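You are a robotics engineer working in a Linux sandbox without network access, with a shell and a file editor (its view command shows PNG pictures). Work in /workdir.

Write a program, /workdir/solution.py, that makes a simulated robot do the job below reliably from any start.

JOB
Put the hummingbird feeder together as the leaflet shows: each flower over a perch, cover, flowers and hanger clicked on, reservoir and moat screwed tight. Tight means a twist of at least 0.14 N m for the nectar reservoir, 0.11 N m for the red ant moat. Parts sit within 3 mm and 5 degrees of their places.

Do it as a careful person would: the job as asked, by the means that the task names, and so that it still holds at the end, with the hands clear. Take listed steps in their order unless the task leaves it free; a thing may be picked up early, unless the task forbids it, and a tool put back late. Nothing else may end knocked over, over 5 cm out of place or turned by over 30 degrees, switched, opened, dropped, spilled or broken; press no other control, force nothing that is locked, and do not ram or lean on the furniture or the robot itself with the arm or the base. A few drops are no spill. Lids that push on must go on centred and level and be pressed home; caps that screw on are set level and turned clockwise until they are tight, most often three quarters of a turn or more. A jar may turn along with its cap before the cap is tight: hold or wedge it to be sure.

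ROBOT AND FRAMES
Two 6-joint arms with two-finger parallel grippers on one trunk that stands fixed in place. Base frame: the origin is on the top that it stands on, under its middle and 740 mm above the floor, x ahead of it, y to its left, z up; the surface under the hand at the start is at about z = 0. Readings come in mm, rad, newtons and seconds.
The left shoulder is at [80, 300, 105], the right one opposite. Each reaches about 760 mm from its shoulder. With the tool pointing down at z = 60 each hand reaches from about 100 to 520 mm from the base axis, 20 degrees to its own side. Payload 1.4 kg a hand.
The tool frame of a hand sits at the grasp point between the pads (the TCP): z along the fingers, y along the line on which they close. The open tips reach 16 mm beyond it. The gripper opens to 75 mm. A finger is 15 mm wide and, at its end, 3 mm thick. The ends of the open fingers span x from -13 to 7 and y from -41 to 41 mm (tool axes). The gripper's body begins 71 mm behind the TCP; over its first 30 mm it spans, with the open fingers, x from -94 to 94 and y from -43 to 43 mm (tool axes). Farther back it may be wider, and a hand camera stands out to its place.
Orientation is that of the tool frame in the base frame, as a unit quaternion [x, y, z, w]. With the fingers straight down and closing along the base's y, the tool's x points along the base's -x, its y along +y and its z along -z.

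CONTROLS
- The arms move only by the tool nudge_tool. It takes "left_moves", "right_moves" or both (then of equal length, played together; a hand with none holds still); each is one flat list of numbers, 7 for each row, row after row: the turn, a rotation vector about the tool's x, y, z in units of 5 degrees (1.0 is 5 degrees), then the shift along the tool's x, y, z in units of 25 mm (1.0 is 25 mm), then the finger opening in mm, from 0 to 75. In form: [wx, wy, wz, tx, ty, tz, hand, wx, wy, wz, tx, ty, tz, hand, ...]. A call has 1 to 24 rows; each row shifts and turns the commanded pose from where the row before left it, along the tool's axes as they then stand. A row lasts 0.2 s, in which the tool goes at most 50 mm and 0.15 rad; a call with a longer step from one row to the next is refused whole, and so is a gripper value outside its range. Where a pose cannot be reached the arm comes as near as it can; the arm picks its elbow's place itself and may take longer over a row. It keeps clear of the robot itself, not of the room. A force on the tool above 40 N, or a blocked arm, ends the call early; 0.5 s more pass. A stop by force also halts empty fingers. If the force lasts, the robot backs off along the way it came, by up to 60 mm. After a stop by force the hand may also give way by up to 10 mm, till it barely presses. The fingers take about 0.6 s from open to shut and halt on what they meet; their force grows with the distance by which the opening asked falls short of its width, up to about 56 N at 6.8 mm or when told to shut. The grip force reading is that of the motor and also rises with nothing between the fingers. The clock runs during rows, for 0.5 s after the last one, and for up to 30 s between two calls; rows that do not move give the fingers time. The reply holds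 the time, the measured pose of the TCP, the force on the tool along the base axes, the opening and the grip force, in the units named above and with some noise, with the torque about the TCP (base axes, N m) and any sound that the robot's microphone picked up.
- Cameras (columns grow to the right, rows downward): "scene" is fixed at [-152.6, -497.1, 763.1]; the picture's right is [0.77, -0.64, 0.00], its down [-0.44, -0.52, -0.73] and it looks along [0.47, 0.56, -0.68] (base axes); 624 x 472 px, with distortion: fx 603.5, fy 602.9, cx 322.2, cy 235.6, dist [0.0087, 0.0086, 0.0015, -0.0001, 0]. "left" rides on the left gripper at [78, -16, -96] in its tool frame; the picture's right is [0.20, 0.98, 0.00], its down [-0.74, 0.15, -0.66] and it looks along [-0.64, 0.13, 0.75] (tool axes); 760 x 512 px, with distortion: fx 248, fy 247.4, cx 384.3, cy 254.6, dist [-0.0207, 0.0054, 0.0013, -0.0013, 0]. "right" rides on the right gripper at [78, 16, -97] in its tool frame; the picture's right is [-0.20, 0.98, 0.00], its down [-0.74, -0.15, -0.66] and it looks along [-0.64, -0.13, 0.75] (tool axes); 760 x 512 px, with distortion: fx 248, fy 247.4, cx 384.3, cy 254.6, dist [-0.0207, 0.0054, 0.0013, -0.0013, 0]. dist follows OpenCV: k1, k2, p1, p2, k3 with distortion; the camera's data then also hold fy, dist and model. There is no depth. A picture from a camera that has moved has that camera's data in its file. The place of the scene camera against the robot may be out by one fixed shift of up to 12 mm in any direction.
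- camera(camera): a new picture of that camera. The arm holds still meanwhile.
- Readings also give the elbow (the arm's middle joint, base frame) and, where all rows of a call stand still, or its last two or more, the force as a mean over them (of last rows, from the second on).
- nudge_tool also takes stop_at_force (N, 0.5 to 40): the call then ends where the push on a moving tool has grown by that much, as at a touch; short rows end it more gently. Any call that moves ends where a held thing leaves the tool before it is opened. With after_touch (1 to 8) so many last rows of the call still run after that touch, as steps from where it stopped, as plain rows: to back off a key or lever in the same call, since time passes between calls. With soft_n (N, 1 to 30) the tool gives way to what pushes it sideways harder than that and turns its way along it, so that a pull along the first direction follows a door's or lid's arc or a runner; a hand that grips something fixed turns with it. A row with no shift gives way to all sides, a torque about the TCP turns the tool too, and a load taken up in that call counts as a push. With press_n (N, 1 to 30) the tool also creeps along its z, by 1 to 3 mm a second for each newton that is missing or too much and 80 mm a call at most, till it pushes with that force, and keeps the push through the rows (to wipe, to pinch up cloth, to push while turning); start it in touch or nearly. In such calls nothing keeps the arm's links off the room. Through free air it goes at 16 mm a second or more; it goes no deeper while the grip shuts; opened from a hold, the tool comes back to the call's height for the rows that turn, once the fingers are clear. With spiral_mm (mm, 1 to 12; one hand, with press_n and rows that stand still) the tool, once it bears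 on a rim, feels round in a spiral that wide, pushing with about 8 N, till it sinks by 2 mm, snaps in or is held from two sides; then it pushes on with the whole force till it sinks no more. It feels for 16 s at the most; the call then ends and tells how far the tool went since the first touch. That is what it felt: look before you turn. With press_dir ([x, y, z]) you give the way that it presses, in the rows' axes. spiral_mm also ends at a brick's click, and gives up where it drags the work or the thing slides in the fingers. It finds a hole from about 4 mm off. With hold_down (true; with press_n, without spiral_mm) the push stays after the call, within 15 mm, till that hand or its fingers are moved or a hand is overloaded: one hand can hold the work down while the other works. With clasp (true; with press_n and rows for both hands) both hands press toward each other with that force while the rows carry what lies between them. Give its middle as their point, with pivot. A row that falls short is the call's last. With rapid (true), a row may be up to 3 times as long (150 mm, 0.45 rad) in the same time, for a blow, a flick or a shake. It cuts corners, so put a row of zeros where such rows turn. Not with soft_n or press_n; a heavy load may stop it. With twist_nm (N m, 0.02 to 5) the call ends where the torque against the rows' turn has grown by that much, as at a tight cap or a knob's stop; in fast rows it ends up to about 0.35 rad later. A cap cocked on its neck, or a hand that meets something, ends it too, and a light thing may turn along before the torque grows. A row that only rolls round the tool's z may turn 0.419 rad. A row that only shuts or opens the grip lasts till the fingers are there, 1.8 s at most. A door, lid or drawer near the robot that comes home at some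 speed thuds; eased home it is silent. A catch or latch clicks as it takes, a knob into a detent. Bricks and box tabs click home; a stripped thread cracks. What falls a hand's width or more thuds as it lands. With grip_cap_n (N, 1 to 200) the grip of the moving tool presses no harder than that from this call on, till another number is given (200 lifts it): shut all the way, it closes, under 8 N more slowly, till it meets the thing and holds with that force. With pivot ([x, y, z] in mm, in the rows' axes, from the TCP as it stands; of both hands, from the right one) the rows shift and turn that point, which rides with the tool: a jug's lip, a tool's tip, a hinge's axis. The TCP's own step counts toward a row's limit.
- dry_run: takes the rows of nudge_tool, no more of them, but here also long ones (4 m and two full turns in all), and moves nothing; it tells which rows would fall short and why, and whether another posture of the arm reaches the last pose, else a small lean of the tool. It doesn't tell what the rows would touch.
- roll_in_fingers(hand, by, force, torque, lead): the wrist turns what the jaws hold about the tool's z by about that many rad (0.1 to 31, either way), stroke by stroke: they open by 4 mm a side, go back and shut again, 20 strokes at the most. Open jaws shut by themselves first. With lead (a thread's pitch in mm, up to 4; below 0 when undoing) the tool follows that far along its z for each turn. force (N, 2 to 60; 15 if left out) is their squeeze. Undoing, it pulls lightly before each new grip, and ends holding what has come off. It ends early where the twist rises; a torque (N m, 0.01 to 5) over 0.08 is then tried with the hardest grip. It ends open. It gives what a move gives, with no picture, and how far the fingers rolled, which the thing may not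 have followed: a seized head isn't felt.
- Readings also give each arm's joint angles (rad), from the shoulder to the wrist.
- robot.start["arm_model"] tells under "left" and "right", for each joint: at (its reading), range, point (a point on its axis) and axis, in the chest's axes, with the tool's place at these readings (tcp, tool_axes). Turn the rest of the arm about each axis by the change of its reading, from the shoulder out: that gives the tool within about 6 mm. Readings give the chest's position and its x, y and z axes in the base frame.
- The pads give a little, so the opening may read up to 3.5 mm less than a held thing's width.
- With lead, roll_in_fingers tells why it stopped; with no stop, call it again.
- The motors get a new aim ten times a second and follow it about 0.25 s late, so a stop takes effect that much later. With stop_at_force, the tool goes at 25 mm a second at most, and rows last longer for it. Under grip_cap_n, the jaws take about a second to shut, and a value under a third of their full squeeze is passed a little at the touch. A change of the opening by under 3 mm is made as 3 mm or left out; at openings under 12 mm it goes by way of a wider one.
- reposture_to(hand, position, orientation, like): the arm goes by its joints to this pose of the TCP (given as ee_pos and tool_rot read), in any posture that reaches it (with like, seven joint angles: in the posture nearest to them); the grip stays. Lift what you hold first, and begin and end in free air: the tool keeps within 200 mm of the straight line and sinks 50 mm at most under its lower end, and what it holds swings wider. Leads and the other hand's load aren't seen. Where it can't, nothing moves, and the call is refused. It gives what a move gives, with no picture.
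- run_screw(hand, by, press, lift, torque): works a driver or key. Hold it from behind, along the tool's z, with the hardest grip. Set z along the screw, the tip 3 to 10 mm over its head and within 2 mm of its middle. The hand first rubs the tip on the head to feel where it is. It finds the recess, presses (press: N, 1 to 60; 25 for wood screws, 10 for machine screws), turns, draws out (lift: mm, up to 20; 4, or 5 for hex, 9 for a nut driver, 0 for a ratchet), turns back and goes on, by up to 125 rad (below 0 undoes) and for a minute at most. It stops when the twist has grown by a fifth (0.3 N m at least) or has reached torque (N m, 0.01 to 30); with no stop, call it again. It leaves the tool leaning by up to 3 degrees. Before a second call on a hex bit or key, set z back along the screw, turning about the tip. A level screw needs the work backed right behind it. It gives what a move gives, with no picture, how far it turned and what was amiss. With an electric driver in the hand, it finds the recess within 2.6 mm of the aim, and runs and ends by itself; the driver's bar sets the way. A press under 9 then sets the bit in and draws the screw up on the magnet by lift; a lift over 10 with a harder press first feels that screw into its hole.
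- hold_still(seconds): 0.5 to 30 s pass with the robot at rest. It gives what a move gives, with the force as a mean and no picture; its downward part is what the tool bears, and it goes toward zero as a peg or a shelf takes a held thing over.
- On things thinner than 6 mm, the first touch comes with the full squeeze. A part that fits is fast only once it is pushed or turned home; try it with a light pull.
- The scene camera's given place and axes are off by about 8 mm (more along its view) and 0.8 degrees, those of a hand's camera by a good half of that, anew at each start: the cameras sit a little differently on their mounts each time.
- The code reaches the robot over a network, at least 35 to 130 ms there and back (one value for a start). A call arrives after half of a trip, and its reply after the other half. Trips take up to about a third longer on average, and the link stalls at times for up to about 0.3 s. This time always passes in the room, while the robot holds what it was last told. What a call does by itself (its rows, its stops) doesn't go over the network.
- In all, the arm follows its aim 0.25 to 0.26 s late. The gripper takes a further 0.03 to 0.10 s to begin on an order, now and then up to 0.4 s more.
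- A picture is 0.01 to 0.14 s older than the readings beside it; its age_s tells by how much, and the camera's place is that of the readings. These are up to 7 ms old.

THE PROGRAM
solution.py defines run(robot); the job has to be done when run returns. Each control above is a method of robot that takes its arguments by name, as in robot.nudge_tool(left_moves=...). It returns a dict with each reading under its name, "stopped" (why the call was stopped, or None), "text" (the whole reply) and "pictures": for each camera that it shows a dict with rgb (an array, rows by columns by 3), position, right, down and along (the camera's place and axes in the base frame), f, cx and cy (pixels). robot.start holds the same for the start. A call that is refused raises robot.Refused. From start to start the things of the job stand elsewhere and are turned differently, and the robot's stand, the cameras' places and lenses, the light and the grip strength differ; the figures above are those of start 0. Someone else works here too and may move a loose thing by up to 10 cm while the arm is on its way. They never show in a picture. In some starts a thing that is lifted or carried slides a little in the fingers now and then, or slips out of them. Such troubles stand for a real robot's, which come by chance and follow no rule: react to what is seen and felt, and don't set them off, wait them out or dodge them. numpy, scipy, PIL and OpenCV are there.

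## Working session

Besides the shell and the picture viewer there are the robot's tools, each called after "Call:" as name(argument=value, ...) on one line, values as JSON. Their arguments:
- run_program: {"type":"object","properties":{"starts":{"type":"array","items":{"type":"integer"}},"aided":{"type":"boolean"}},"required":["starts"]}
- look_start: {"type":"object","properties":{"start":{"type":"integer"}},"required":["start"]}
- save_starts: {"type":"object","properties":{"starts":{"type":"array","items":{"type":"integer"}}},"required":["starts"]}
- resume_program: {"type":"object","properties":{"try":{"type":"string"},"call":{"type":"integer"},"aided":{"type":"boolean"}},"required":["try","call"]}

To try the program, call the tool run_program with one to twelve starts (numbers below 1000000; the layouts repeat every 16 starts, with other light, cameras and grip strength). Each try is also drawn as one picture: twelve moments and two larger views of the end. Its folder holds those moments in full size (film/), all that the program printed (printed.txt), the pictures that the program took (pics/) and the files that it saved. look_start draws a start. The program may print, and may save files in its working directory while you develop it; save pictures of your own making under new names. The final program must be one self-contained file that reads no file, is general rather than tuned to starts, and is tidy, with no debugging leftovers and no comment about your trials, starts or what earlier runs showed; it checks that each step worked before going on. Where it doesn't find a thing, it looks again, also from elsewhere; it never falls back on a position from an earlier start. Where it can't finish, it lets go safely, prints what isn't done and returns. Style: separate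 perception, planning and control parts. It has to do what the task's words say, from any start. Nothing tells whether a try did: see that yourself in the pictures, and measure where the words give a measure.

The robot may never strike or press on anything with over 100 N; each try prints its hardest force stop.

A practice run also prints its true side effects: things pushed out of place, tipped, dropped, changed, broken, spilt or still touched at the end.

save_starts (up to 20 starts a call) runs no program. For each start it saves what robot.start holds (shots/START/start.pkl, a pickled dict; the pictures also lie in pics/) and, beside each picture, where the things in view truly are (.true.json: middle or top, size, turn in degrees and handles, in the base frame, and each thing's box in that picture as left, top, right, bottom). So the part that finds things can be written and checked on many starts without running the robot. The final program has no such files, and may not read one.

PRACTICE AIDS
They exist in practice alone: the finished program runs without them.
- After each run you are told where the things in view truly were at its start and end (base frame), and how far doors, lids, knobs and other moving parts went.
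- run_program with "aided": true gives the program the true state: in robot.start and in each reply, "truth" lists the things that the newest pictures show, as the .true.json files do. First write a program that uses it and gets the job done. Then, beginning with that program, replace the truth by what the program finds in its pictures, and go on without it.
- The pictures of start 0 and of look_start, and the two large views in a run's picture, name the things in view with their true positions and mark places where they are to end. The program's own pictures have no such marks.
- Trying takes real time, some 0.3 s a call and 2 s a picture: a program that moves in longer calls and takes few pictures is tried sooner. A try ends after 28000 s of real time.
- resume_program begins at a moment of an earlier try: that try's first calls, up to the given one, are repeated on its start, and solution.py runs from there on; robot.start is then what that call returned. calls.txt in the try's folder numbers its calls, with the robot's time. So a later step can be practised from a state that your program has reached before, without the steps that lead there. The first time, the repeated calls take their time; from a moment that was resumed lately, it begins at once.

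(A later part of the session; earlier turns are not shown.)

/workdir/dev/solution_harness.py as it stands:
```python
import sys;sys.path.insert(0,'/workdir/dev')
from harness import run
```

View /tmp/sheet.png

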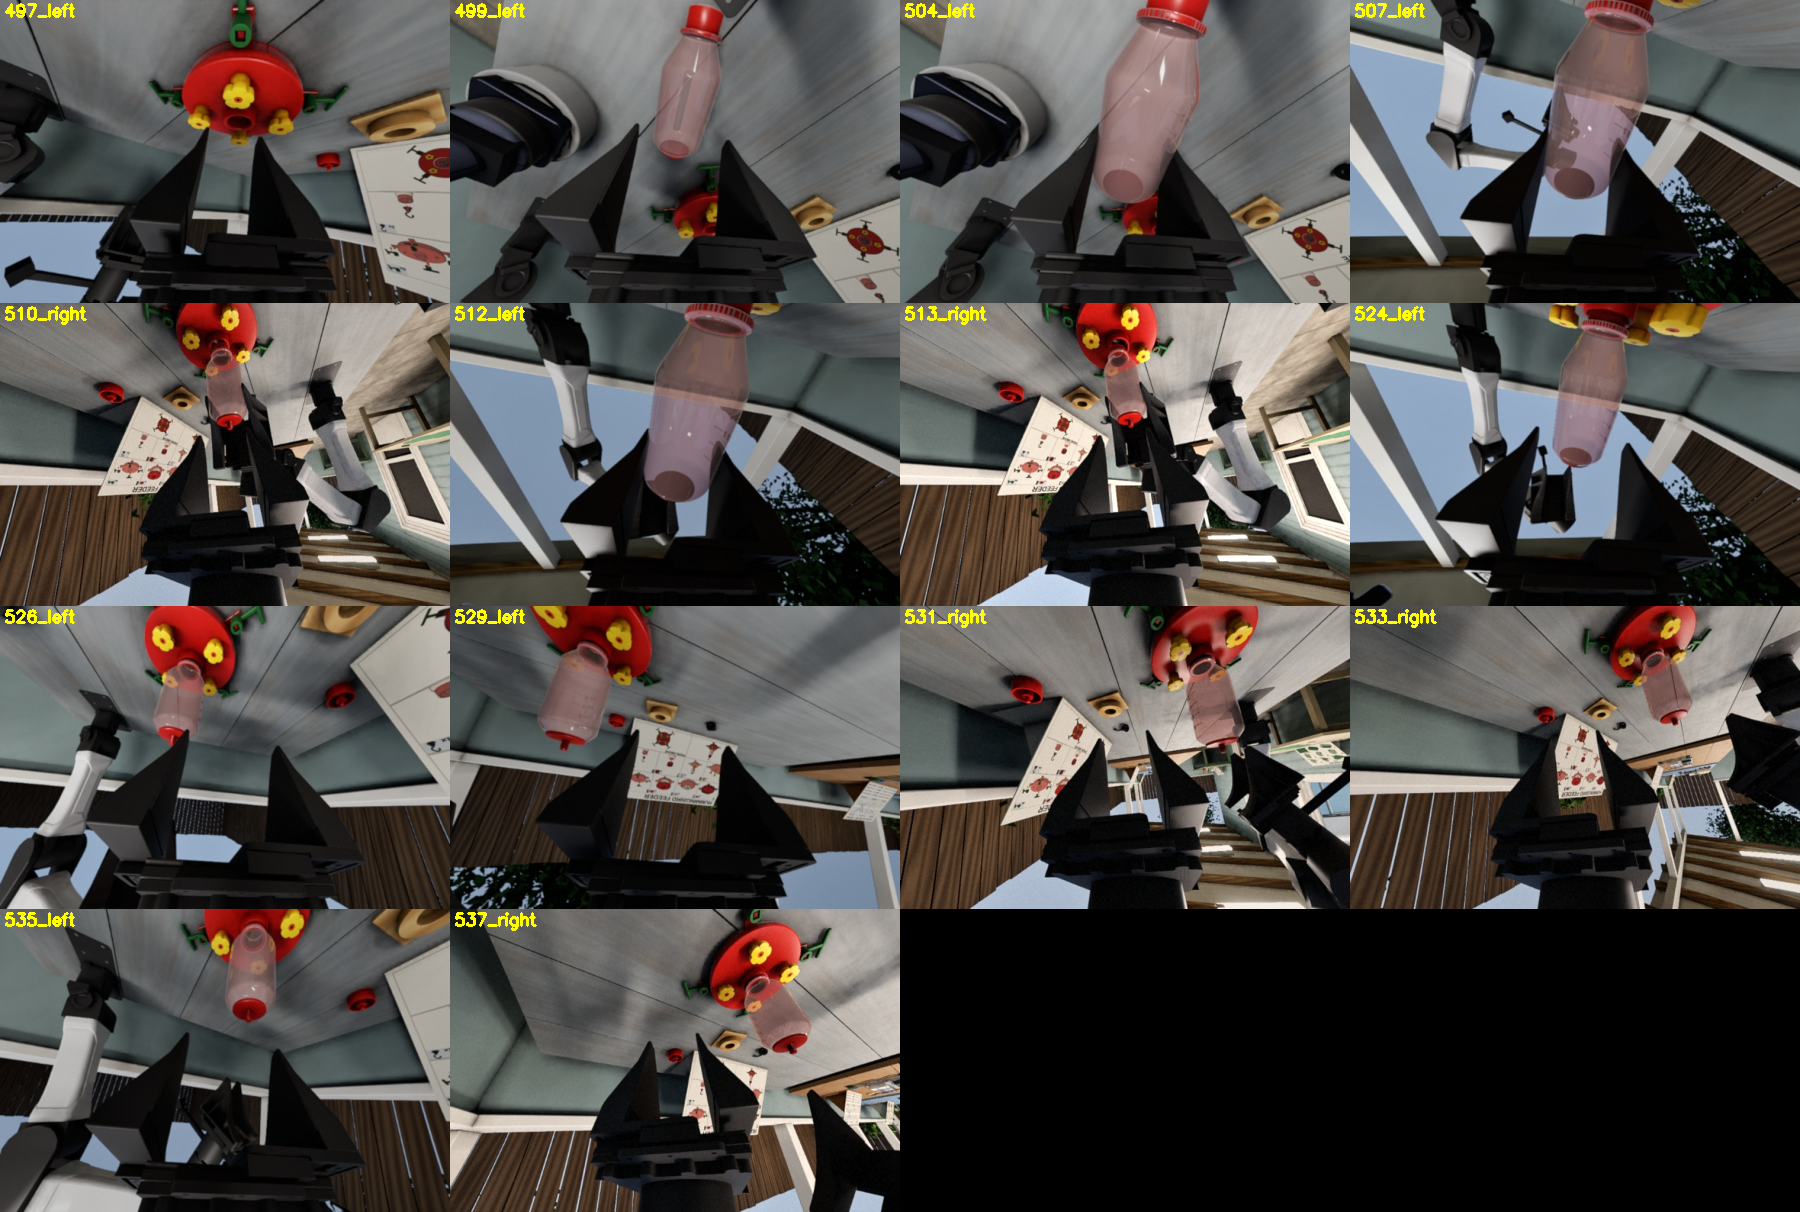

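```bash
cd /workdir && cat src/80_task.py | sed -n 1,420p
```

```text
# ======================================================================================
# The task: looking, handling parts, and the steps of the leaflet
# ======================================================================================

# Postures for a first look round: the arm's turn inward, the hand's reach and height, its pitch and its turn inward.
SURVEY = ((12, 230, 200, 20, -45), (0, 270, 250, 38, 0), (48, 250, 220, 28, 12), (58, 190, 160, 5, 35),
          (25, 190, 150, 12, -80), (0, 205, 185, 15, 0))
JUST_GRASPED = np.array([0.02, 0.03, 0.04, 1.2, 0.3, 0.8])
SKEWED = np.array([0.5, 0.2, 0.5, 0, 0, 0])  # more of that if the fingers close along a slope
JUST_LET_GO = np.array([0.04, 0.04, 0.06, 1.5, 1.5, 2])
SEATED = np.array([0.005, 0.005, 0.02, 0.25, 0.25, 0.3])
SNUG_TWIST, TIGHT_TWIST = 0.22, 0.3  # as read at the wrist, friction included
HARDEST_PRESS = 35


class Scout:
    """Moves the hands' cameras to where they are needed."""

    def __init__(self, rig):
        self.rig, self.world, self.arms = rig, rig.world, rig.arms

    def survey(self):
        for side, arm in self.arms.items():
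            for pan, reach, height, pitch, yaw in SURVEY:
                inward = -SIDES[side] * DEG
                if arm.travel(backward(spin(pan * inward) @ shift([reach, 0, height])
                                       @ tool_down(yaw * inward, pitch * DEG))):
                    self.rig.look(side)
        self.rig.look("scene")
        for _ in range(6):
            if self.world.missing():
                self.search(self.world.missing())

    def look_at(self, points, weights, distances, subjects=(), shunned=(), sides=SIDES):
        """Takes a picture of some points with a free hand. Returns its side, or None if no hand can."""
        options = [(value, side, q) for side in sides if not self.arms[side].held
                   for value, q in viewpoints(self.world, side, points, weights, distances, subjects, shunned)]
        for _, side, q in sorted(options, key=lambda option: -option[0]):
            if self.arms[side].travel(q):
                self.rig.look(side)
                return side
        return None

    def look_at_part(self, body, shunned=(), sides=SIDES):
        points = apply(body.world, body.kind.shape.samples(body.kind.shape.radius // 2))
        nearest = 110 + 1.2 * min(body.kind.shape.radius, 100)
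        return self.look_at(points, np.ones(len(points)), (nearest, 2.2 * nearest), [body], shunned, sides)

    def make_out(self, body, tried=None):
        """Looks at a thing from up to three new places until it shows plainly. Tells whether it did."""
        tried = [] if tried is None else tried
        for _ in range(3):
            side = self.look_at_part(body, tried)
            if body not in self.world.bodies or side is None:
                return False
            tried.append(self.world.cameras[side].world[:3, 3])
            if body.seen and body.confirmed and body.turn_known:
                return True
        return False

    def search(self, kinds):
        """Looks for things of these kinds where one was glimpsed, or else where no camera has looked yet."""
        lead = next((body for body in self.world.bodies if body.kind in kinds and not body.confirmed), None)
        if lead is None:
            self.look_at(self.world.floor.places, self.world.floor.interest, (230, 480))
        elif not self.make_out(lead) and lead in self.world.bodies and lead.kind is not LEAFLET:
            self.world.dismiss(lead)

    def find(self, kind):
        """The parts of a kind that lie about. Searches until there is one."""
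        for _ in range(6):
            found = [body for body in self.world.of_kind(kind) if body.confirmed and not body.parent]
            if found:
                return found
            self.search([kind])
        self.world.reconsider(kind)
        raise Setback(f"no {kind.name} in sight")


class Handler:
    """Takes parts, carries them and puts them down."""

    def __init__(self, rig, scout):
        self.rig, self.world, self.arms, self.scout = rig, rig.world, rig.arms, scout
        self.failed_grasps = []

    def free_hands(self, but, keep_clear):
        """Puts down what a hand holds, unless it is of one kind and held well. Opens fingers that were left shut."""
        for arm in self.arms.values():
            if arm.held and (arm.held.kind is not but or arm.held.attempts > 1):
                self.stow(arm.held, keep_clear)
            elif not arm.held and arm.opening == 0:
                self.let_go(arm, min(arm.model.width + 20, 75))

    def release(self):
        """Lowers what a hand still holds until it bears on something, and lets it go there."""
        for arm in self.arms.values():
            body = arm.held
            if body:
                pose = resting(body.kind, body.world)
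                arm.lower(pose @ inverse(body.pose))
                body.anchor(None, body.world, ON_TABLE + GLIDE)
            if arm.opening == 0:
                self.let_go(arm, min(arm.model.width + 20, 75))

    def let_go(self, arm, opening):
        arm.open(opening)
        arm.withdraw()
        self.rig.look(arm.side)

    def approach(self, body, move, hover):
        """Brings the open fingers round a part, with a look on the way. Returns the tool pose."""
        arm, grip, planned = self.arms[move.side], move.grip, body.world

        def correction():
            if body not in self.world.bodies:
                raise Setback(f"the {body.kind.name} isn't where it was")
            motion = nearest_equivalent(body.world, planned, body.kind.period) @ inverse(planned)
            if not (alike(motion @ move.tool, move.tool, 20, 12 * DEG)
                    and is_clear(self.world, move.side, body, motion @ move.tool, grip.opening)):
                raise Setback(f"the {body.kind.name} lies otherwise than was thought")
            return motion
        self.arms[other_side(move.side)].park()
        arm.prepare(grip.opening)
        arm.travel_to(hover)
        self.rig.look(move.side)
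        if body in self.world.bodies and not (body.seen and body.turn_known) and (body.root is body or body.absent):
            if not self.scout.make_out(body) and body in self.world.bodies and not body.parent:
                self.world.dismiss(body)
            raise Setback(f"the {body.kind.name} didn't show plainly")
        hover, tool = correction() @ np.array([hover, move.tool])
        if not alike(hover, arm.tool, 3, 3 * DEG):
            arm.glide(hover)
        if arm.solve(tool)[ELBOW] < STRETCHED:
            arm.glide(grip.lifted(tool, 14))
            if grip in FAR_GRIPS:
                self.rig.look(move.side)
                tool = correction() @ move.tool
            arm.sink(apply(tool, grip.point), grip.point)
        else:
            arm.glide(tool)
            arm.settle(tool, grip.point, 1.2)
        return tool

    def take(self, body, move):
        arm, grip = self.arms[move.side], move.grip
        self.failed_grasps.append(move)  # until the fingers hold the part
        tool = self.approach(body, move, move.hover)
        if norm(apply(tool, grip.point) - apply(arm.tool, grip.point)) > 7:
            arm.withdraw()
            raise Setback(f"the fingers don't get round the {body.kind.name}")
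        arm.close(grip)
        self.failed_grasps.pop()
        pose = inverse(arm.tool) @ body.world
        pose[Y, 3] += grip.point[Y] - apply(pose, grip.height * UP)[Y]
        body.grip, body.unsettled, body.fast, body.attempts, body.presses = grip, False, False, 0, 0
        body.anchor(arm.model, arm.tool @ pose, JUST_GRASPED + abs(tool[Z, Y]) * SKEWED)
        arm.glide(grip.lifted(tool, move.lift))
        self.rig.look(move.side)

    def bring(self, body, goals, fixed=()):
        """Gets a part into a hand that can set it on one of its goals. Returns that move."""
        for _ in range(12):
            if body not in self.world.bodies:
                raise Setback(f"the {body.kind.name} isn't where it was")
            router, held = Router(self.world, body, goals, fixed), isinstance(body.parent, ArmModel)
            move = router.place() if held else router.pick(self.failed_grasps)
            if move is None:
                self.world.fallen.add(body.kind)
                if not held:
                    self.scout.make_out(body)
                raise Setback(f"no way to move the {body.kind.name}")
            if held and move.goal is not None:
                return move
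            if held:
                self.set_down(body, move)
            elif move.blockers:
                self.stow(move.blockers[0], [*goals.keep_clear, (body.middle, body.kind.shape.radius + 70)],
                          (*fixed, body))
            else:
                self.take(body, move)
        raise Setback(f"the {body.kind.name} doesn't get nearer to its place")

    def set_down(self, body, move):
        arm, pose, opening = self.arms[move.side], resting(body.kind, move.tool @ body.pose), body.grip.opening
        self.arms[other_side(move.side)].park()
        arm.travel_to(move.hover)
        self.rig.look(move.side)
        pose = nearest_equivalent(pose, move.tool @ body.pose, body.kind.period)
        tool = off_table(move.side, pose @ inverse(body.pose), opening)
        if crowding(self.world, body, pose, 3) or not is_clear(self.world, move.side, body, tool, arm.model.width):
            raise Setback(f"the place for the {body.kind.name} isn't free")
        arm.glide(raised(tool, 4))
        arm.ease(raised(tool, arm.lower(tool)))
        body.anchor(None, fallen_over(body.kind, pose), ON_TABLE + GLIDE)
        self.let_go(arm, opening)

    def stow(self, body, keep_clear, fixed=()):
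        """Puts a part out of the way. keep_clear lists circles (centre, radius)."""
        poses = free_poses(self.world, body, keep_clear, 6, body.kind.tilts)
        if len(fixed) > 3 or not len(poses):
            raise Setback(f"no room to put the {body.kind.name} aside")
        self.set_down(body, self.bring(body, Goals(poses, keep_clear=keep_clear), fixed))


@dataclass(frozen=True, eq=False)
class Step:
    """A step of the leaflet: how the parts of a kind go onto their host."""
    kind: Kind
    host: Kind
    seat: tuple           # where its foot ends in the host's frame; four of a kind sit a quarter turn apart
    entry: float          # the height over the seat at which it meets its host
    rest: float           # the height at which it rests until it is pressed or screwed down
    steepness: float      # the most that the tool may lean as it is put on, in degrees
    period: float = 0     # the turn that is as good as none; 0 if any turn will do
    push: float = 0       # how hard it is pressed at the first try
    clicks: bool = False
    lead: float = 0       # the pitch of its thread

    @property
    def seats(self):
        return spin(np.arange(self.kind.count) * QUARTER) @ shift(self.seat)

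    @property
    def is_low(self):
        """Whether the part can be pushed sideways without levering the cover off."""
        return self.host in (BASIN, COVER) and not self.lead

    @property
    def engaged(self):
        """The height under which it can't be standing on the rim."""
        return (self.entry + self.rest) / 2

    def seat_of(self, body):
        """The seat that a part on its host is nearest to, in the host's frame."""
        return self.seats[norm(self.seats[:, :3, 3] - body.pose[:3, 3]).argmin()]


STEPS = (
    Step(BAFFLE, BASIN, (0, 0, 4.3), entry=15.5, rest=0, steepness=40, push=5),
    Step(COVER, BASIN, (0, 0, 19), entry=7, rest=1.5, steepness=30, period=QUARTER, push=35, clicks=True),
    Step(PERCH, BASIN, (PEG_RADIUS, 0, 4.3), entry=16.5, rest=0, steepness=40, period=2 * np.pi, push=14),
    Step(FLOWER, COVER, (SPIGOT_RADIUS, 0, 11), entry=10.5, rest=3, steepness=30, push=20, clicks=True),
    Step(RESERVOIR, COVER, (0, 0, 13.4), entry=15.5, rest=5.3, steepness=100, lead=2.75),
    Step(MOAT, RESERVOIR, (0, 0, 137), entry=11.5, rest=4, steepness=45, lead=1.33),
    Step(HANGER, MOAT, (0, 0, 28), entry=11.5, rest=1.5, steepness=100, push=29, clicks=True))
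MISHAPS = (Setback, ArithmeticError, LookupError, ValueError)  # odd pictures or readings can upset the numerics


class Defeat(Exception):
    """A step keeps going wrong."""


class Job:
    """Works through the leaflet."""

    def __init__(self, robot):
        self.rig = Rig(robot)
        self.world, self.arms = self.rig.world, self.rig.arms
        self.scout = Scout(self.rig)
        self.handler = Handler(self.rig, self.scout)
        self.site, self.surveyed, self.reviewed = None, False, False

    def run(self):
        try:
            self.persist(self.look_round)
            self.persist(self.place_basin)
            for step in STEPS:
                self.persist(self.advance, step)
            self.persist(self.review)
            print("The feeder is put together.")
        except Defeat as reason:
            left = [step.kind.name for step in STEPS if not self.is_done(step)]
            print(f"Giving up: {reason}. Not done: {', '.join(left) or 'the last check'}.")
        self.stand_down()

    def persist(self, action, *arguments, patience=16):
        """Repeats an action until it reports that it is done."""
        reason = "no progress"
        for _ in range(3 * patience):
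            try:
                if action(*arguments):
                    return
            except MISHAPS as setback:
                print(f"Trying again: {setback}.")
                reason, patience = setback, patience - 1
                if not patience:
                    break
        raise Defeat(reason)

    @property
    def keep_clear(self):
        centre = self.world.feeder.world if self.world.feeder else self.site
        return [] if centre is None else [(centre[:3, 3], FEEDER_RADIUS + 15)]

    def stand_down(self):
        """Leaves both hands empty, open and away from the work."""
        for clear_hands in [partial(self.handler.free_hands, None, self.keep_clear)] * 3 + [self.handler.release] * 3:
            try:
                clear_hands()
                for arm in self.arms.values():
                    arm.park()
                return
            except MISHAPS as setback:
                print(f"Trying again: {setback}.")
        print("The hands couldn't be cleared.")

    def look_round(self):
        if not self.surveyed:
            self.scout.survey()
            self.surveyed = True
        return True

    def place_basin(self):
        """Stands the basin where both arms can work on it."""
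        if not self.world.feeder:
            self.handler.free_hands(BASIN, self.keep_clear)
            basin = self.in_hand() or self.scout.find(BASIN)[0]
            if self.site is None:
                self.site = choose_site(self.world, basin)
            self.handler.set_down(basin, self.handler.bring(basin, Goals(self.site[None], keep_clear=self.keep_clear)))
            if basin.seen and norm((basin.world - self.site)[:3, 3]) < 20:
                self.world.feeder = basin
        return bool(self.world.feeder)

    # The steps

    def in_hand(self):
        return next((arm.held for arm in self.arms.values() if arm.held), None)

    def on_feeder(self, kind):
        return [body for body in self.world.of_kind(kind) if isinstance(body.parent, Body)]

    def host_of(self, step):
        return self.world.feeder if step.host is BASIN else self.on_feeder(step.host)[0]

    def is_done(self, step):
        return sum(body.fast and not body.unsettled for body in self.on_feeder(step.kind)) == step.kind.count

    def advance(self, step):
        """Does the next thing that a step needs. Tells whether the step is done."""
        if POP in self.rig.sounds and self.world.is_covered():
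            self.press_stack()
        if self.is_done(step):
            return True
        self.handler.free_hands(step.kind, self.keep_clear)
        body = self.in_hand() or next((body for body in self.on_feeder(step.kind) if body.unsettled or not body.fast),
                                      None)
        if body is None or body is self.in_hand() or body.unsettled and not self.examine(step, body):
            candidates = [body] if body else self.scout.find(step.kind)
            seats, goals = self.goals_for(step)
            body = self.choose(candidates, goals)
            move = self.handler.bring(body, goals)
            body.attempts += 1
            self.put_on(step, body, move, seats[move.goal])
        elif step.lead and not body.fast:
            self.screw(step, body)
        elif not body.fast:
            self.press_again(step, body)
        return False

    def goals_for(self, step):
        """The step's free seats in the host's frame, and the same as goals for the planner."""
        taken = [body.pose[:3, 3] for body in self.on_feeder(step.kind) if not body.unsettled]
        seats = np.array([seat for seat in step.seats if all(norm(seat[:3, 3] - place) > 20 for place in taken)])
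        costs = 0.0
        if step.kind is HANGER:
            seats = seats @ spin(BEARINGS)
            costs = press_costs(self.world, HANGER, self.host_of(step).world @ seats)
        return seats, Goals(raised(self.host_of(step).world @ seats, step.rest), costs, step.entry - step.rest + 16,
                            step.steepness * DEG, self.keep_clear)

    def choose(self, candidates, goals):
        """The part that is easiest to bring."""
        def cost(body):
            move = Router(self.world, body, goals).pick(self.handler.failed_grasps)
            return move.cost if move else np.inf
        return min(candidates, key=cost) if len(candidates) > 1 else candidates[0]

    def tool_over(self, step, body, move, seat, height):
        """The tool pose at which the part in the hand is at a height over a seat."""
        pose = nearest_equivalent(self.host_of(step).world @ seat, move.tool @ body.pose, step.period)
        return raised(pose, height) @ inverse(body.pose)

    def line_up(self, step, body, move, seat, second_look):
        """Brings the part in the hand just over its seat, by what one camera or both show."""
        arm, host, cameras = self.arms[move.side], self.host_of(step), [move.side]
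        self.rig.look(move.side)
        if second_look or not self.feeder_seen() or self.world.uncertainty(body, host) > 0.9:
            cameras += filter(None, [self.scout.look_at_part(body, sides=[other_side(move.side)])])
        for _ in range(3):
            tool, seated = (self.tool_over(step, body, move, seat, height) for height in (step.entry, step.rest))
            if not alike(seated, move.tool, 20, 12 * DEG) or not is_clear(self.world, move.side, body, seated,
                                                                          arm.model.width):
                raise Setback(f"the {body.kind.name} or the feeder has shifted")
            if alike(raised(tool, 7), arm.tool, 3, 2.5 * DEG):
                return
            arm.hover(tool, body.pose[:3, 3], 7)
            for camera in cameras:
                self.rig.look(camera)

    def feeder_seen(self):
        return any(body.seen for body in self.world.bodies if body.root is self.world.feeder)

    def put_on(self, step, body, move, seat):
        """Lines the part in the hand up with its seat, lowers it, presses it if it can, and lets it go."""
        arm, tool_at = self.arms[move.side], partial(self.tool_over, step, body, move, seat)
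        self.arms[other_side(move.side)].park()
        arm.travel_to(move.hover)
        for attempt in range(3):
            self.line_up(step, body, move, seat, attempt > 0 or step.kind.count == 1 and step.kind is not BAFFLE)
            self.rig.sounds.discard(SNAP)
            height = step.rest + arm.insert(tool_at(step.entry), body.pose[:3, 3], step.entry - step.rest)
            if height >= step.engaged:
                self.world.jolt_feeder()
            if step.engaged <= height < step.entry + 3:
                if step.is_low:
                    arm.seek()
                    height = (arm.tool - tool_at(0))[Z, 3]
                elif attempt:
```

```bash
cd /workdir && sed -n 420,640p src/80_task.py && cp dev/solution_harness.py solution.py && cat dev/limit.json && ls dev/resume.json; cat dev/harness.py | head -150
```

```text
                elif attempt:
                    height = self.probe(step, arm, body, tool_at)
            if height < step.engaged:
                break
            arm.glide(tool_at(step.entry + 15), 30)
        else:
            body.attempts += 1
            raise Setback(f"the {body.kind.name} wouldn't go onto its seat")
        if step.kind is COVER:
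            self.square_up(step, arm, tool_at)
        self.world.jolt_feeder()
        if step.push and arm.tool[Z, Z] < -np.cos(46 * DEG):
            self.press(step, arm, body, tool_at(step.rest), body.grip)
        height = 0 if body.fast else min(height, step.rest) if body.presses else height
        arm.ease(tool_at(height))
        body.unsettled = True
        body.anchor(self.host_of(step), tool_at(max(height, 0)) @ body.pose, JUST_LET_GO)
        self.handler.let_go(arm, body.grip.opening)

    def probe(self, step, arm, body, tool_at):
        """Tries the places round the expected one, lifting the part in between. Returns how high it ends."""
        expected, height = body.pose, step.entry
        for offset in 1.3 * circle(6):
            body.pose = shift(offset @ arm.tool[:2, :3]) @ expected
            arm.hover(tool_at(step.entry), body.pose[:3, 3], 7)
            height = step.rest + arm.insert(tool_at(step.entry), body.pose[:3, 3], step.entry - step.rest)
            if height < step.engaged:
                return height
        body.pose = expected
        return height

    def square_up(self, step, arm, tool_at):
        """Checks how the cover is turned as it rests on the basin, since it won't turn once it has clicked."""
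        for _ in range(3):
            self.rig.look(arm.side)
            if abs(heading(tool_at(0) @ inverse(arm.tool))) < 1.3 * DEG:
                return
            arm.ease(tool_at(step.rest + 2))
            arm.lower(tool_at(step.rest))

    def press(self, step, arm, body, tool, grip):
        """Presses harder and harder, until the part has clicked or a limit is reached that rises from try to try."""
        for force in np.arange(5, min(step.push + 6 * body.presses, HARDEST_PRESS) + 1, 3):
            if not (step.clicks and SNAP in self.rig.sounds):
                arm.bear(force, tool, grip.point)
        body.fast, body.presses = step.clicks and SNAP in self.rig.sounds, body.presses + 1

    def misfit(self, step, body):
        """The seat that a part on the feeder is nearest to, and how far it is from it: sideways, up and round."""
        seat = nearest_equivalent(step.seat_of(body), body.pose, step.period)
        misfit = inverse(seat) @ body.pose
        return seat, norm(misfit[:2, 3]), misfit[Z, 3], heading(misfit)

    def examine(self, step, body):
        """Measures a part that was let go on the feeder, again if it seems amiss. Tells whether it is on a seat."""
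        tried = []
        for looks_left in (2, 1, 0):
            seat, sideways, height, turn = self.misfit(step, body)
            astray = not body.fast and (sideways > 2.5 or height > step.engaged)
            home = height < 2.4 and abs(turn) < 3 * DEG
            if not looks_left or body.seen and not astray and (home or step.clicks or step.lead):
                break
            if not self.scout.make_out(body, tried) and body.absent:
                self.world.forget(body)
                raise Setback(f"the {body.kind.name} is no longer on the feeder")
        if step.lead:
            body.fast &= height < max(2, step.lead)
        elif step.clicks:
            body.fast |= body.presses > 2 and height < step.rest / 2
        else:
            body.fast = home
        if astray or not body.fast and body.presses > 2:
            self.world.fallen.add(body.kind)
            return False
        pose, deviations = raised(seat, 0 if body.fast else max(height, 0)) @ spin(turn), SEATED * (3 - 2 * body.fast)
        body.unsettled = False
        body.constrain(pose, 3 * SEATED)
        body.anchor(body.parent, body.parent.world @ pose, deviations)
        return True

    def grasp_on_top(self, body, move):
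        """Brings the open fingers round a part on the feeder. Returns the tool pose."""
        if move is None:
            raise Setback(f"no way to get at the {body.kind.name} from above")
        hover = way_out(Room(self.world, move.side, other_parked=True), move.tool, move.grip.opening, 40)
        return self.handler.approach(body, move, hover)

    def press_again(self, step, body):
        """Takes a part that sits on its seat from above, sets it straight and presses it home."""
        move, grip = plan_press(self.world, body), TOP_GRIPS[body.kind]
        tool = self.grasp_on_top(body, move)
        arm = self.arms[move.side]
        arm.close(grip)
        turn = heading(inverse(body.pose) @ nearest_equivalent(step.seat_of(body), body.pose, step.period))
        tool = turned(tool, turn, body.world[:3, 3])
        self.rig.sounds.discard(SNAP)
        self.world.jolt_feeder()
        arm.ease(tool)
        self.press(step, arm, body, tool, grip)
        arm.ease(raised(tool, -step.rest * body.fast))
        body.unsettled = True
        body.anchor(body.parent, body.world @ spin(turn), JUST_LET_GO)
        self.handler.let_go(arm, grip.opening)

    def press_stack(self):
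        """Presses the cover and all that is on it home again, after something has popped up."""
        self.handler.free_hands(None, self.keep_clear)
        top = max((body for kind in (COVER, RESERVOIR, MOAT, HANGER) for body in self.on_feeder(kind)),
                  key=lambda body: body.middle[Z])
        move, grip = plan_press(self.world, top), TOP_GRIPS[top.kind]
        tool = self.grasp_on_top(top, move)
        arm = self.arms[move.side]
        arm.close(grip)
        for force in np.arange(5, HARDEST_PRESS + 1, 3):
            arm.bear(force, tool, grip.point)
        self.rig.sounds.discard(POP)
        arm.bear(0, tool, grip.point)
        self.handler.let_go(arm, grip.opening)

    def screw(self, step, body):
        """Turns a part clockwise, stroke by stroke, until it is tight.

        The hand presses the feeder onto the table, whose friction then holds it against the twist.
        """
        (centre, radius), = self.keep_clear
        for thing in filter(is_loose, list(self.world.bodies)):
            if norm(apply(thing.world, thing.kind.shape.vertices)[:, :2] - centre[:2]).min() < radius - 8:
                self.handler.stow(thing, self.keep_clear)
        (move, arc), grip = plan_stroke(self.world, body), TOP_GRIPS[body.kind]
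        tool = self.grasp_on_top(body, move)
        arm, grasp, point = self.arms[move.side], inverse(body.world) @ tool, grip.point
        parts, snug = int(np.ceil(arc / (35 * DEG))), False
        for _ in range(int((step.rest / step.lead + 2) * 2 * np.pi / arc) + 1):
            arm.close(grip)
            axis, swept, along = body.world[:3, 3], 0, 0
            arm.bear(4, tool, point)
            while swept < arc - 1e-6 and not body.fast:
                arm.bear(7 if snug else 4, turned(tool, -swept, axis), point, -arc / parts, 0 if snug else step.lead)
                body.fast = snug and arm.twist > TIGHT_TWIST
                swept, along = swept + arc / parts, along + arc / parts * (snug + (arm.twist > SNUG_TWIST)) / 2
                snug = arm.twist > SNUG_TWIST
            arm.bear(0, turned(tool, -swept, axis), point)
            self.note_stroke(step, body, swept - along, along)
            if body.fast:
                body.unsettled = True
                body.anchor(body.parent, body.world, JUST_LET_GO)
                self.handler.let_go(arm, grip.opening)
                self.scout.look_at_part(body)
                return
            arm.open(grip.opening)
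            self.rig.look(move.side)
            tool = nearest_equivalent(body.world, tool @ inverse(grasp), 0) @ grasp
            arm.swing(tool, swept, body.world[:3, 3])
            arm.settle(tool, point, 2.5)
        raise Setback(f"the {body.kind.name} doesn't get tight")

    def note_stroke(self, step, body, screwed, along):
        """Expects the part to have gone down its thread, and the feeder to have turned along."""
        sunk = min(screwed * step.lead / (2 * np.pi), max(body.pose[Z, 3] - step.seat[Z], 0))
        body.anchor(body.parent, raised(body.world, -sunk), 2 * SEATED)
        feeder = self.world.feeder
        feeder.anchor(None, feeder.world @ spin(-along), ON_TABLE + [0, 0, 0.03 + min(along, 0.2), 3, 3, 0])

    def review(self):
        """Measures once more how the perches stand, since only friction holds them."""
        step = next(step for step in STEPS if step.kind is PERCH)
        if not self.reviewed:
            self.reviewed = True
            for body in self.on_feeder(PERCH):
                body.unsettled, body.seen = True, False
                body.anchor(body.parent, body.world, SEATED + [0, 0, 0.06, 0, 0, 1])
        return self.advance(step)


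def run(robot):
    Job(robot).run()
{"setbacks":8}
dev/resume.json
"""dev wrapper: tape, log, checkpoints, resume"""
import sys,os,shutil,pickle,time,glob,traceback,json,collections,io
os.environ['OMP_NUM_THREADS']='1'
sys.path[:0]=['/workdir/build','/workdir/dev']
import core
from core import *
Body.presses=Body.attempts=0
np.set_printoptions(suppress=True,precision=1,linewidth=200)
NAMES={'feeder basin':BASIN,'white baffle ring':BAFFLE,'green perch':PERCH,'feeder cover':COVER,'yellow flower port':FLOWER,'nectar reservoir':RESERVOIR,'red ant moat':MOAT,'hanger':HANGER,'drying block':BLOCK,'leaflet':LEAFLET}
KINDS={k.name:k for k in NAMES.values()}
class P(pickle.Pickler):
    def persistent_id(s,o):
        if isinstance(o,Kind): return ('kind',o.name)
        if isinstance(o,Step): return ('step',o.kind.name)
        if isinstance(o,Proxy): return ('robot',0)
class U(pickle.Unpickler):
    robot=None
    def persistent_load(s,p): return KINDS[p[1]] if p[0]=='kind' else next(t for t in STEPS if t.kind.name==p[1]) if p[0]=='step' else s.robot
def load_job(path,robot):
    u=U(open(path,'rb'));u.robot=robot;return u.load()
class Proxy:
    def __init__(s,robot,n=0,record=True):
        s.r=robot;s.Refused=robot.Refused;s.n=n;s.truth={};s.start=s.keep(robot.start,True);s.clock=robot.start.get('clock',0);s.pics=0
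        s.f=open('tape.pkl','wb') if record else None;s.put('start',{},s.start)
    def keep(s,d,pics):
        d={k:d[k] for k in d.keys() if k!='pictures' or pics}
        if pics: d['pictures']={c:dict(p) for c,p in dict(d['pictures']).items()}
        s.last=d
        return d
    def put(s,name,kw,d):
        if s.f: pickle.dump((name,kw,d,s.n),s.f);s.f.flush()
    def __getattr__(s,name):
        def call(**kw):
            d=s.keep(getattr(s.r,name)(**kw),name=='camera');s.n+=1;s.clock=d.get('clock',s.clock);s.put(name,kw,d);s.pics+=name=='camera'
            if name=='nudge_tool':
                side='left' if 'left_moves' in kw else 'right';rows=np.reshape(kw[side+'_moves'],(-1,7))
                log(f"  . {side[0]} {len(rows)}r F{np.array(d[side+'_wrist_force'])} Tz{d[side+'_wrist_torque'][2]:.2f} w{d[side+'_grip_width']:.1f} z{d[side+'_ee_pos'][2]:.1f}"+(f" STOP {d['stopped']}" if d['stopped'] else '')+(f" HEARD {d['heard']}" if d.get('heard') else ''))
            return d
        return call
G=dict(log=None,proxy=None,depth=0,hook=None)
def log(text):
    G['log'].write(f"{G['proxy'].n:4d} {G['proxy'].clock:6.0f} "+' '*G['depth']+text+'\n');G['log'].flush()
def short(a):
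    if isinstance(a,Body): return f'{a.kind.name}@{a.middle.round()}'
    if isinstance(a,Step): return a.kind.name
    if isinstance(a,Kind): return a.name
    if isinstance(a,Move): return f'[{a.side} tilt{np.arccos(-a.tool[2,2])/DEG:.0f} at{a.tool[:3,3].round()} c{a.cost:.1f} b{[b.kind.name for b in a.blockers]} g{a.goal}]'
    if isinstance(a,(str,bool,int)): return str(a)
    if isinstance(a,(float,np.floating,np.bool_)): return f'{a:.2f}'
    return ''
def report(w,truth):
    out=[];T=[(NAMES.get(t['name']),t) for t in truth or []]
    def err(b):
        c=[(norm(np.array(t['centre'])-b.middle),i) for i,(k,t) in enumerate(T) if k is b.kind]
        return b.middle-T[min(c)[1]][1]['centre'] if c and min(c)[0]<60 else None
    ref=err(w.feeder) if w.feeder in w.bodies else None
    for b in w.bodies:
        tag=('H' if isinstance(b.parent,ArmModel) else 'F' if b.parent or b is w.feeder else '')
        if not(b.seen or b.absent or tag=='H' or b.unsettled or not b.confirmed): continue
        e=err(b);s=b.kind.name[:3]+tag+('' if b.seen else '!' if b.absent else '-')+('' if b.confirmed else '?')+('~' if b.unsettled else '')
        if e is not None and b.kind is not LEAFLET:
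            if tag and ref is not None and b is not w.feeder:
                if tag=='H' or b.unsettled: s+=str(e-ref).replace('  ',' ')
            else: s+=str(e).replace('  ',' ') if tag else f'{norm(e):.0f}'
        out.append(s)
    return ' '.join(out)
def instrument():
    def wrap_(cls,name,result=False):
        f=getattr(cls,name)
        def g(self,*a,**kw):
            if not result: log(f"{name}({' '.join(filter(None,map(short,a)))})")
            G['depth']+=1;t=time.process_time()
            try: r=f(self,*a,**kw)
            except Setback as e:
                if not getattr(e,'told',0): e.told=1;log(f'SETBACK {e}')
                raise
            finally: G['depth']-=1
            if result: log(f"{name}({' '.join(filter(None,map(short,a)))}) -> {short(r)} {time.process_time()-t:.1f}s")
            return r
        setattr(cls,name,g)
    for cls,names in((Scout,'survey make_out search look_at_part'),(Handler,'let_go approach take set_down stow'),(Job,'put_on probe press press_again press_stack screw')):
        for n in names.split():
            if hasattr(cls,n): wrap_(cls,n)
    for cls,names in((Router,'pick place'),(Arm,'insert seek close travel'),(Job,'examine')):
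        for n in names.split(): wrap_(cls,n,True)
    look=Rig.look;observe=World.observe
    def ob(w,picture):
        px=G['proxy']
        if px and px.f and px.n:
            os.makedirs('ws',exist_ok=True)
            with open(f'ws/{px.n}.pkl','wb') as f: P(f).dump(w)
        observe(w,picture)
    World.observe=ob
    def g(rig,cam):
        t=time.process_time();look(rig,cam);log(f"LOOK {cam} {time.process_time()-t:.1f}s "+report(rig.world,G['proxy'].last.get('truth')))
        if G['hook']: G['hook'](rig,cam)
    Rig.look=g
    persist=Job.persist
    def p(job,action,*a,**kw):
        def act(*a):
            n=G['proxy'].n
            if G['proxy'].f:
                os.makedirs('ck',exist_ok=True)
                with open(f"ck/{n}_{G['proxy'].clock:.1f}.pkl",'wb') as f: P(f).dump(job)
            log(f"== CK {action.__name__} {' '.join(map(short,a))}");return action(*a)
        return persist(job,act,*a,**kw)
    Job.persist=p
def run(robot):
    t0=time.time();shutil.copy('/workdir/build/core.py','core_used.py');G['log']=open('log.txt','w');instrument()
    clock=robot.start['clock']
    if clock>0:
        c=json.load(open('/workdir/dev/resume.json'));path,=glob.glob(f"/workdir/runs/{c['try']}*/ck/{c['call']}_*.pkl")
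        px=G['proxy']=Proxy(robot,c['call']);job=load_job(path,px);job.rig.reply=px.start
        if not hasattr(job.rig,'sounds'): job.rig.sounds=set(c.get('sounds',[]))
    else:
        px=G['proxy']=Proxy(robot);job=Job(px);log('START '+report(job.world,robot.start.get('truth')))
    limit=json.load(open('/workdir/dev/limit.json')) if os.path.exists('/workdir/dev/limit.json') else {}
    class Enough(BaseException): pass
    buf=io.StringIO();out=sys.stdout;count=[0]
    def pr(*a):
        text=' '.join(map(str,a));log('PRINT '+text);buf.write(f'[{px.n}] '+text.replace('Trying again: ','')+' ')
        count[0]+='Trying' in text
        if count[0]>=limit.get('setbacks',99): raise Enough
    core.print=pr
    adv=Job.advance;rounds=collections.Counter()
    def a(job,step):
        rounds[step]+=1
        if step.kind.name==limit.get('until') or rounds[step]>2*step.kind.count+6+(step.kind is PERCH)*5: raise Enough
        return adv(job,step)
    Job.advance=a
    try:
        if limit.get('exp'): exec(open('/workdir/dev/'+limit['exp']).read(),dict(globals(),job=job,px=px,limit=limit))
        else: job.run()
    except Enough: buf.write('ENOUGH')
    except Exception: log(traceback.format_exc());buf.write(traceback.format_exc()[-500:])
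    print(buf.getvalue()[-900:]);print(f'calls {px.n} pics {px.pics} clock {px.clock:.0f} real {time.time()-t0:.0f} cpu {time.process_time():.0f}')
```

```bash
cd /workdir && cat src/40_edges.py
```

```text
# ======================================================================================
# Perception: pictures and outlines
# ======================================================================================

FAR = 1e6


@lru_cache(maxsize=None)
def undistortion(fx, fy, cx, cy, distortion, size):
    matrix = np.array([[fx, 0, cx], [0, fy, cy], [0, 0, 1]])
    return cv2.initUndistortRectifyMap(matrix, np.array(distortion), None, matrix, size, cv2.CV_32FC1)


class Picture:
    """A camera picture, freed of lens distortion."""

    def __init__(self, camera, data):
        self.camera = camera
        self.focal = np.array([data["f"], data.get("fy", data["f"])], float)
        self.centre = np.array([data["cx"], data["cy"]], float)
        self.size = np.array(data["rgb"].shape[1::-1])
        maps = undistortion(*self.focal, *self.centre, tuple(data.get("dist", np.zeros(5))), tuple(self.size))
        self.rgb = cv2.remap(data["rgb"], *maps, cv2.INTER_CUBIC, borderMode=cv2.BORDER_REPLICATE).astype(np.float32)
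        self.valid = (maps[0] > 1) & (maps[1] > 1) & (maps[0] < self.size[0] - 2) & (maps[1] < self.size[1] - 2)
        u, _, vt = np.linalg.svd(np.array([data["right"], data["down"], data["along"]], float).T)
        self.stated_pose = shift(data["position"])
        self.stated_pose[:3, :3] = u @ vt

    @cached_property
    def lab(self):
        return cv2.cvtColor(self.rgb / 255, cv2.COLOR_RGB2Lab)

    def pixels(self, points):
        """Where points of the camera frame show in the picture."""
        return points[..., :2] / np.maximum(points[..., 2:], 1) * self.focal + self.centre

    def rays(self, pixels):
        slopes = (pixels - self.centre) / self.focal
        return np.concatenate([slopes, np.ones_like(slopes[..., :1])], -1)

    def inside(self, pixels, border):
        return ((pixels > border) & (pixels < self.size - 1 - border)).all(-1)


def sample(image, pixels):
    """Values of an image at a 2-D array of pixels; zero outside."""
    return cv2.remap(image, pixels.astype(np.float32), None, cv2.INTER_LINEAR)


def first_hits(slopes, solids):
    """Depth and index of the first of the solids (shape, pose in the camera) that each ray meets."""
    depths, owners = np.full(len(slopes), FAR), np.full(len(slopes), -1)
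    for index, (shape, pose) in enumerate(solids):
        vertices = apply(pose, shape.vertices)
        projected = vertices[:, :2] / np.maximum(vertices[:, 2:], 1e-3)
        rays = np.flatnonzero(((slopes >= projected.min(0)) & (slopes <= projected.max(0))).all(1))
        if not len(rays):
            continue
        faces = shape.faces[shape.facing(inverse(pose)[:3, 3])]
        faces = faces[(vertices[faces, 2] > 0).any(1)]
        corners = projected[faces]
        least, most = corners.min(1).astype(np.float32), corners.max(1).astype(np.float32)
        x, y = slopes[rays].astype(np.float32).T[:, :, None]
        ray, face = np.nonzero((x >= least[:, 0]) & (x <= most[:, 0]) & (y >= least[:, 1]) & (y <= most[:, 1]))
        walls = np.cross(vertices[faces[:, [2, 0, 1]]], vertices[faces[:, [1, 2, 0]]])
        volumes = (walls[:, 0] * vertices[faces[:, 0]]).sum(1)
        weights = (walls[face, :, :2] * slopes[rays[ray], None]).sum(2) + walls[face, :, 2]
        hit = (weights >= 0).all(1) & (weights.sum(1) > 1e-9)
        found = np.full(len(slopes), FAR)
        np.minimum.at(found, rays[ray[hit]], volumes[face[hit]] / weights[hit].sum(1))
        owners[found < depths] = index
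        depths = np.minimum(depths, found)
    return depths, owners


def sphere_depths(slopes, centres, radii):
    """Depth of the middle of the first of the spheres (in the camera frame) that each ray meets."""
    rays = np.c_[slopes, np.ones(len(slopes))]
    ahead = (centres[:, 2] > 0) & (norm(centres) > radii)
    along = (rays / norm(rays)[:, None]) @ centres[ahead].T
    met = along > np.sqrt(norm(centres[ahead]) ** 2 - radii[ahead] ** 2)
    return np.where(met, along, FAR * 10).min(1, initial=FAR * 10) / norm(rays)


@dataclass
class Outline:
    """Points on the visible edges of a solid, in its own frame."""
    points: np.ndarray
    normals: np.ndarray
    behind: np.ndarray

    def __getitem__(self, chosen):
        return Outline(self.points[chosen], self.normals[chosen], self.behind[chosen])

    def __len__(self):
        return len(self.points)


def trace(picture, solids, index, most=260):
    """Outline of one of the solids, with the index of the solid that shows beyond each point."""
    shape, pose = solids[index]
    front = shape.facing(inverse(pose)[:3, 3])[shape.edge_faces]
    drawn = (front[:, 0] != front[:, 1]) | (front.all(1) & shape.creases)
    ends = apply(pose, shape.vertices)[np.where(front[:, :1], shape.edges, shape.edges[:, ::-1])[drawn]]
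    ends = ends[(ends[..., 2] > 15).all(1) & picture.inside(picture.pixels(ends), -250).any(1)]
    along = np.diff(picture.pixels(ends), axis=1)[:, 0]
    lengths = norm(along) + 1e-9
    spacing = max(1.5, lengths.sum() / (2 * most))
    stations = np.arange(spacing / 2, lengths.sum(), spacing)
    edge = np.searchsorted(np.cumsum(lengths), stations)
    rest = ((np.cumsum(lengths)[edge] - stations) / lengths[edge])[:, None]
    points = ends[edge, 0] * rest + ends[edge, 1] * (1 - rest)
    normals = along[edge, ::-1] * [-1, 1] / lengths[edge, None]
    shown = picture.inside(picture.pixels(points), 7)
    points, normals = points[shown], normals[shown]
    if not len(points):
        return Outline(points, normals, np.zeros(0, int))
    steps = np.array([0.05, -0.05, 2.5, -1.0])[:, None, None] * normals / picture.focal
    depths, owners = first_hits((points[:, :2] / points[:, 2:] + steps).reshape(-1, 2), solids)
    depths, owners = depths.reshape(4, -1) - points[:, 2], owners.reshape(4, -1)
    seen = (depths[:2].max(0) > -0.6) & (owners[3] == index) & ((owners[2] == index) | (depths[2] > -1))
    return Outline(apply(inverse(pose), points), normals, owners[2])[seen]


def edge_strengths(picture, pixels, normals, contrasts, reach):
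    """Strength of the colour step at each half pixel along the normals.

    A contrast is the direction in Lab of the step that is expected outward, or zero for any step.
    """
    offsets = np.arange(-reach - 1.5, reach + 1.51, 0.5)
    sideways = np.array([-1.0, 0, 1])[:, None] * (normals[:, None, None, ::-1] * [1, -1])
    places = pixels[:, None, None] + offsets[:, None, None] * normals[:, None, None] + sideways
    colours = sample(picture.lab, places.reshape(len(pixels), -1, 2)).reshape(len(pixels), -1, 3, 3).mean(2)
    steps = (colours[:, 4:] - colours[:, :-4] + colours[:, 3:-1] - colours[:, 1:-3]) / 3
    steps[..., 0] *= np.clip(38 / (colours[..., 0].max(1, keepdims=True) + 1), 1, 2.5)  # dark on dark
    strengths = norm(steps * [0.6, 1, 1])
    expected = np.sqrt(np.maximum((steps * contrasts[:, None]).sum(2), 0) * strengths)
    return offsets[2:-2], np.where(contrasts.any(1)[:, None], expected, strengths)


def find_edges(picture, pixels, normals, contrasts, reach):
    """Offset along the normal and strength of the best edge near each pixel."""
    offsets, strengths = edge_strengths(picture, pixels, normals, contrasts, reach)
    middle = strengths[:, 1:-1]
    scores = middle * (middle >= strengths[:, :-2]) * (middle > strengths[:, 2:])
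    best = (scores * np.exp(-0.5 * (offsets[1:-1] / reach) ** 2)).argmax(1) + 1
    before, peak, after = (strengths[np.arange(len(best)), best + k] for k in (-1, 0, 1))
    found = scores.max(1) > 0
    fine = np.where(found, 0.25 * (before - after) / np.minimum(before - 2 * peak + after, -1e-6), 0)
    return offsets[best] + fine, peak * found


def edge_jacobian(picture, pose, outline):
    """How far each outline point moves along its normal for a twist of the solid."""
    points = apply(pose, outline.points)
    scaled = outline.normals * picture.focal
    gradients = np.c_[scaled, -(scaled * points[:, :2]).sum(1) / points[:, 2]] / points[:, 2:] @ pose[:3, :3]
    return np.c_[np.cross(outline.points, gradients), gradients]
```

Call:
run_program(starts=[200], aided=true)

```text
start 200: the program ran to its end; ended at 1636 s after 723 calls; force stops 0; side effects: none; picture: runs/086_start200/film.png
truly, at the start (base frame, mm): feeder basin middle [261.0, 261.0, 13.0], turned -114.0 degrees; white baffle ring middle [382.0, 425.0, 9.0], turned 151.0 degrees; green perch middle [536.0, 602.0, 10.0], turned 76.0 degrees; green perch middle [422.0, 607.0, 10.0], turned 164.0 degrees; green perch middle [273.0, -1.0, 10.0], turned -37.0 degrees; green perch middle [403.0, 291.0, 10.0], turned 40.0 degrees; feeder cover middle [124.0, 636.0, 15.0], turned 14.0 degrees; yellow flower port middle [375.0, -170.0, 11.0], turned 170.0 degrees; yellow flower port middle [236.0, 130.0, 11.0], turned -98.0 degrees; yellow flower port middle [183.0, -93.0, 11.0], turned -161.0 degrees; yellow flower port middle [529.0, 4.0, 11.0], turned 170.0 degrees; nectar reservoir middle [389.0, 70.0, 29.0], turned 168.0 degrees; red ant moat middle [608.0, 7.0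, 20.0], turned -57.0 degrees; hanger middle [486.0, 296.0, 8.0], turned 125.0 degrees; drying block middle [478.0, 126.0, 13.0], turned -80.0 degrees; leaflet middle [664.0, 270.0, 133.0], turned -90.0 degrees
truly, at the end (base frame, mm): feeder basin middle [298.0, 16.0, 13.0], turned 161.0 degrees; white baffle ring middle [299.0, 15.0, 13.0], turned -47.0 degrees; green perch middle [255.0, 103.0, 14.0], turned 116.0 degrees; green perch middle [386.0, 59.0, 14.0], turned 26.0 degrees; green perch middle [211.0, -28.0, 14.0], turned -154.0 degrees; green perch middle [342.0, -72.0, 14.0], turned -64.0 degrees; feeder cover middle [298.0, 16.0, 34.0], turned 162.0 degrees; yellow flower port middle [276.0, 60.0, 42.0], turned 5.0 degrees; yellow flower port middle [342.0, 38.0, 41.0], turned 69.0 degrees; yellow flower port middle [320.0, -28.0, 42.0], turned -82.0 degrees; yellow flower port middle [255.0, -6.0, 41.0], turned 63.0 degrees; nectar reservoir middle [298.0, 16.0, 107.0], turned 74.0 degrees; red ant moat middle [298.0, 16.0, 189.0], turned -46.0 degrees; hanger middle [298.0, 16.0, 229.0], turned 101.0 degrees; drying block middle [478.0, 126.0, 13.0], turned -80.0 degrees; leaflet middle [664.0, 270.0, 133.0], turned -90.0 degrees
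[35] the cover didn't show plainly. [199] the perch didn't show plainly. [721] The feeder is put together. 
calls 723 pics 149 clock 1636 real 1618 cpu 301
```

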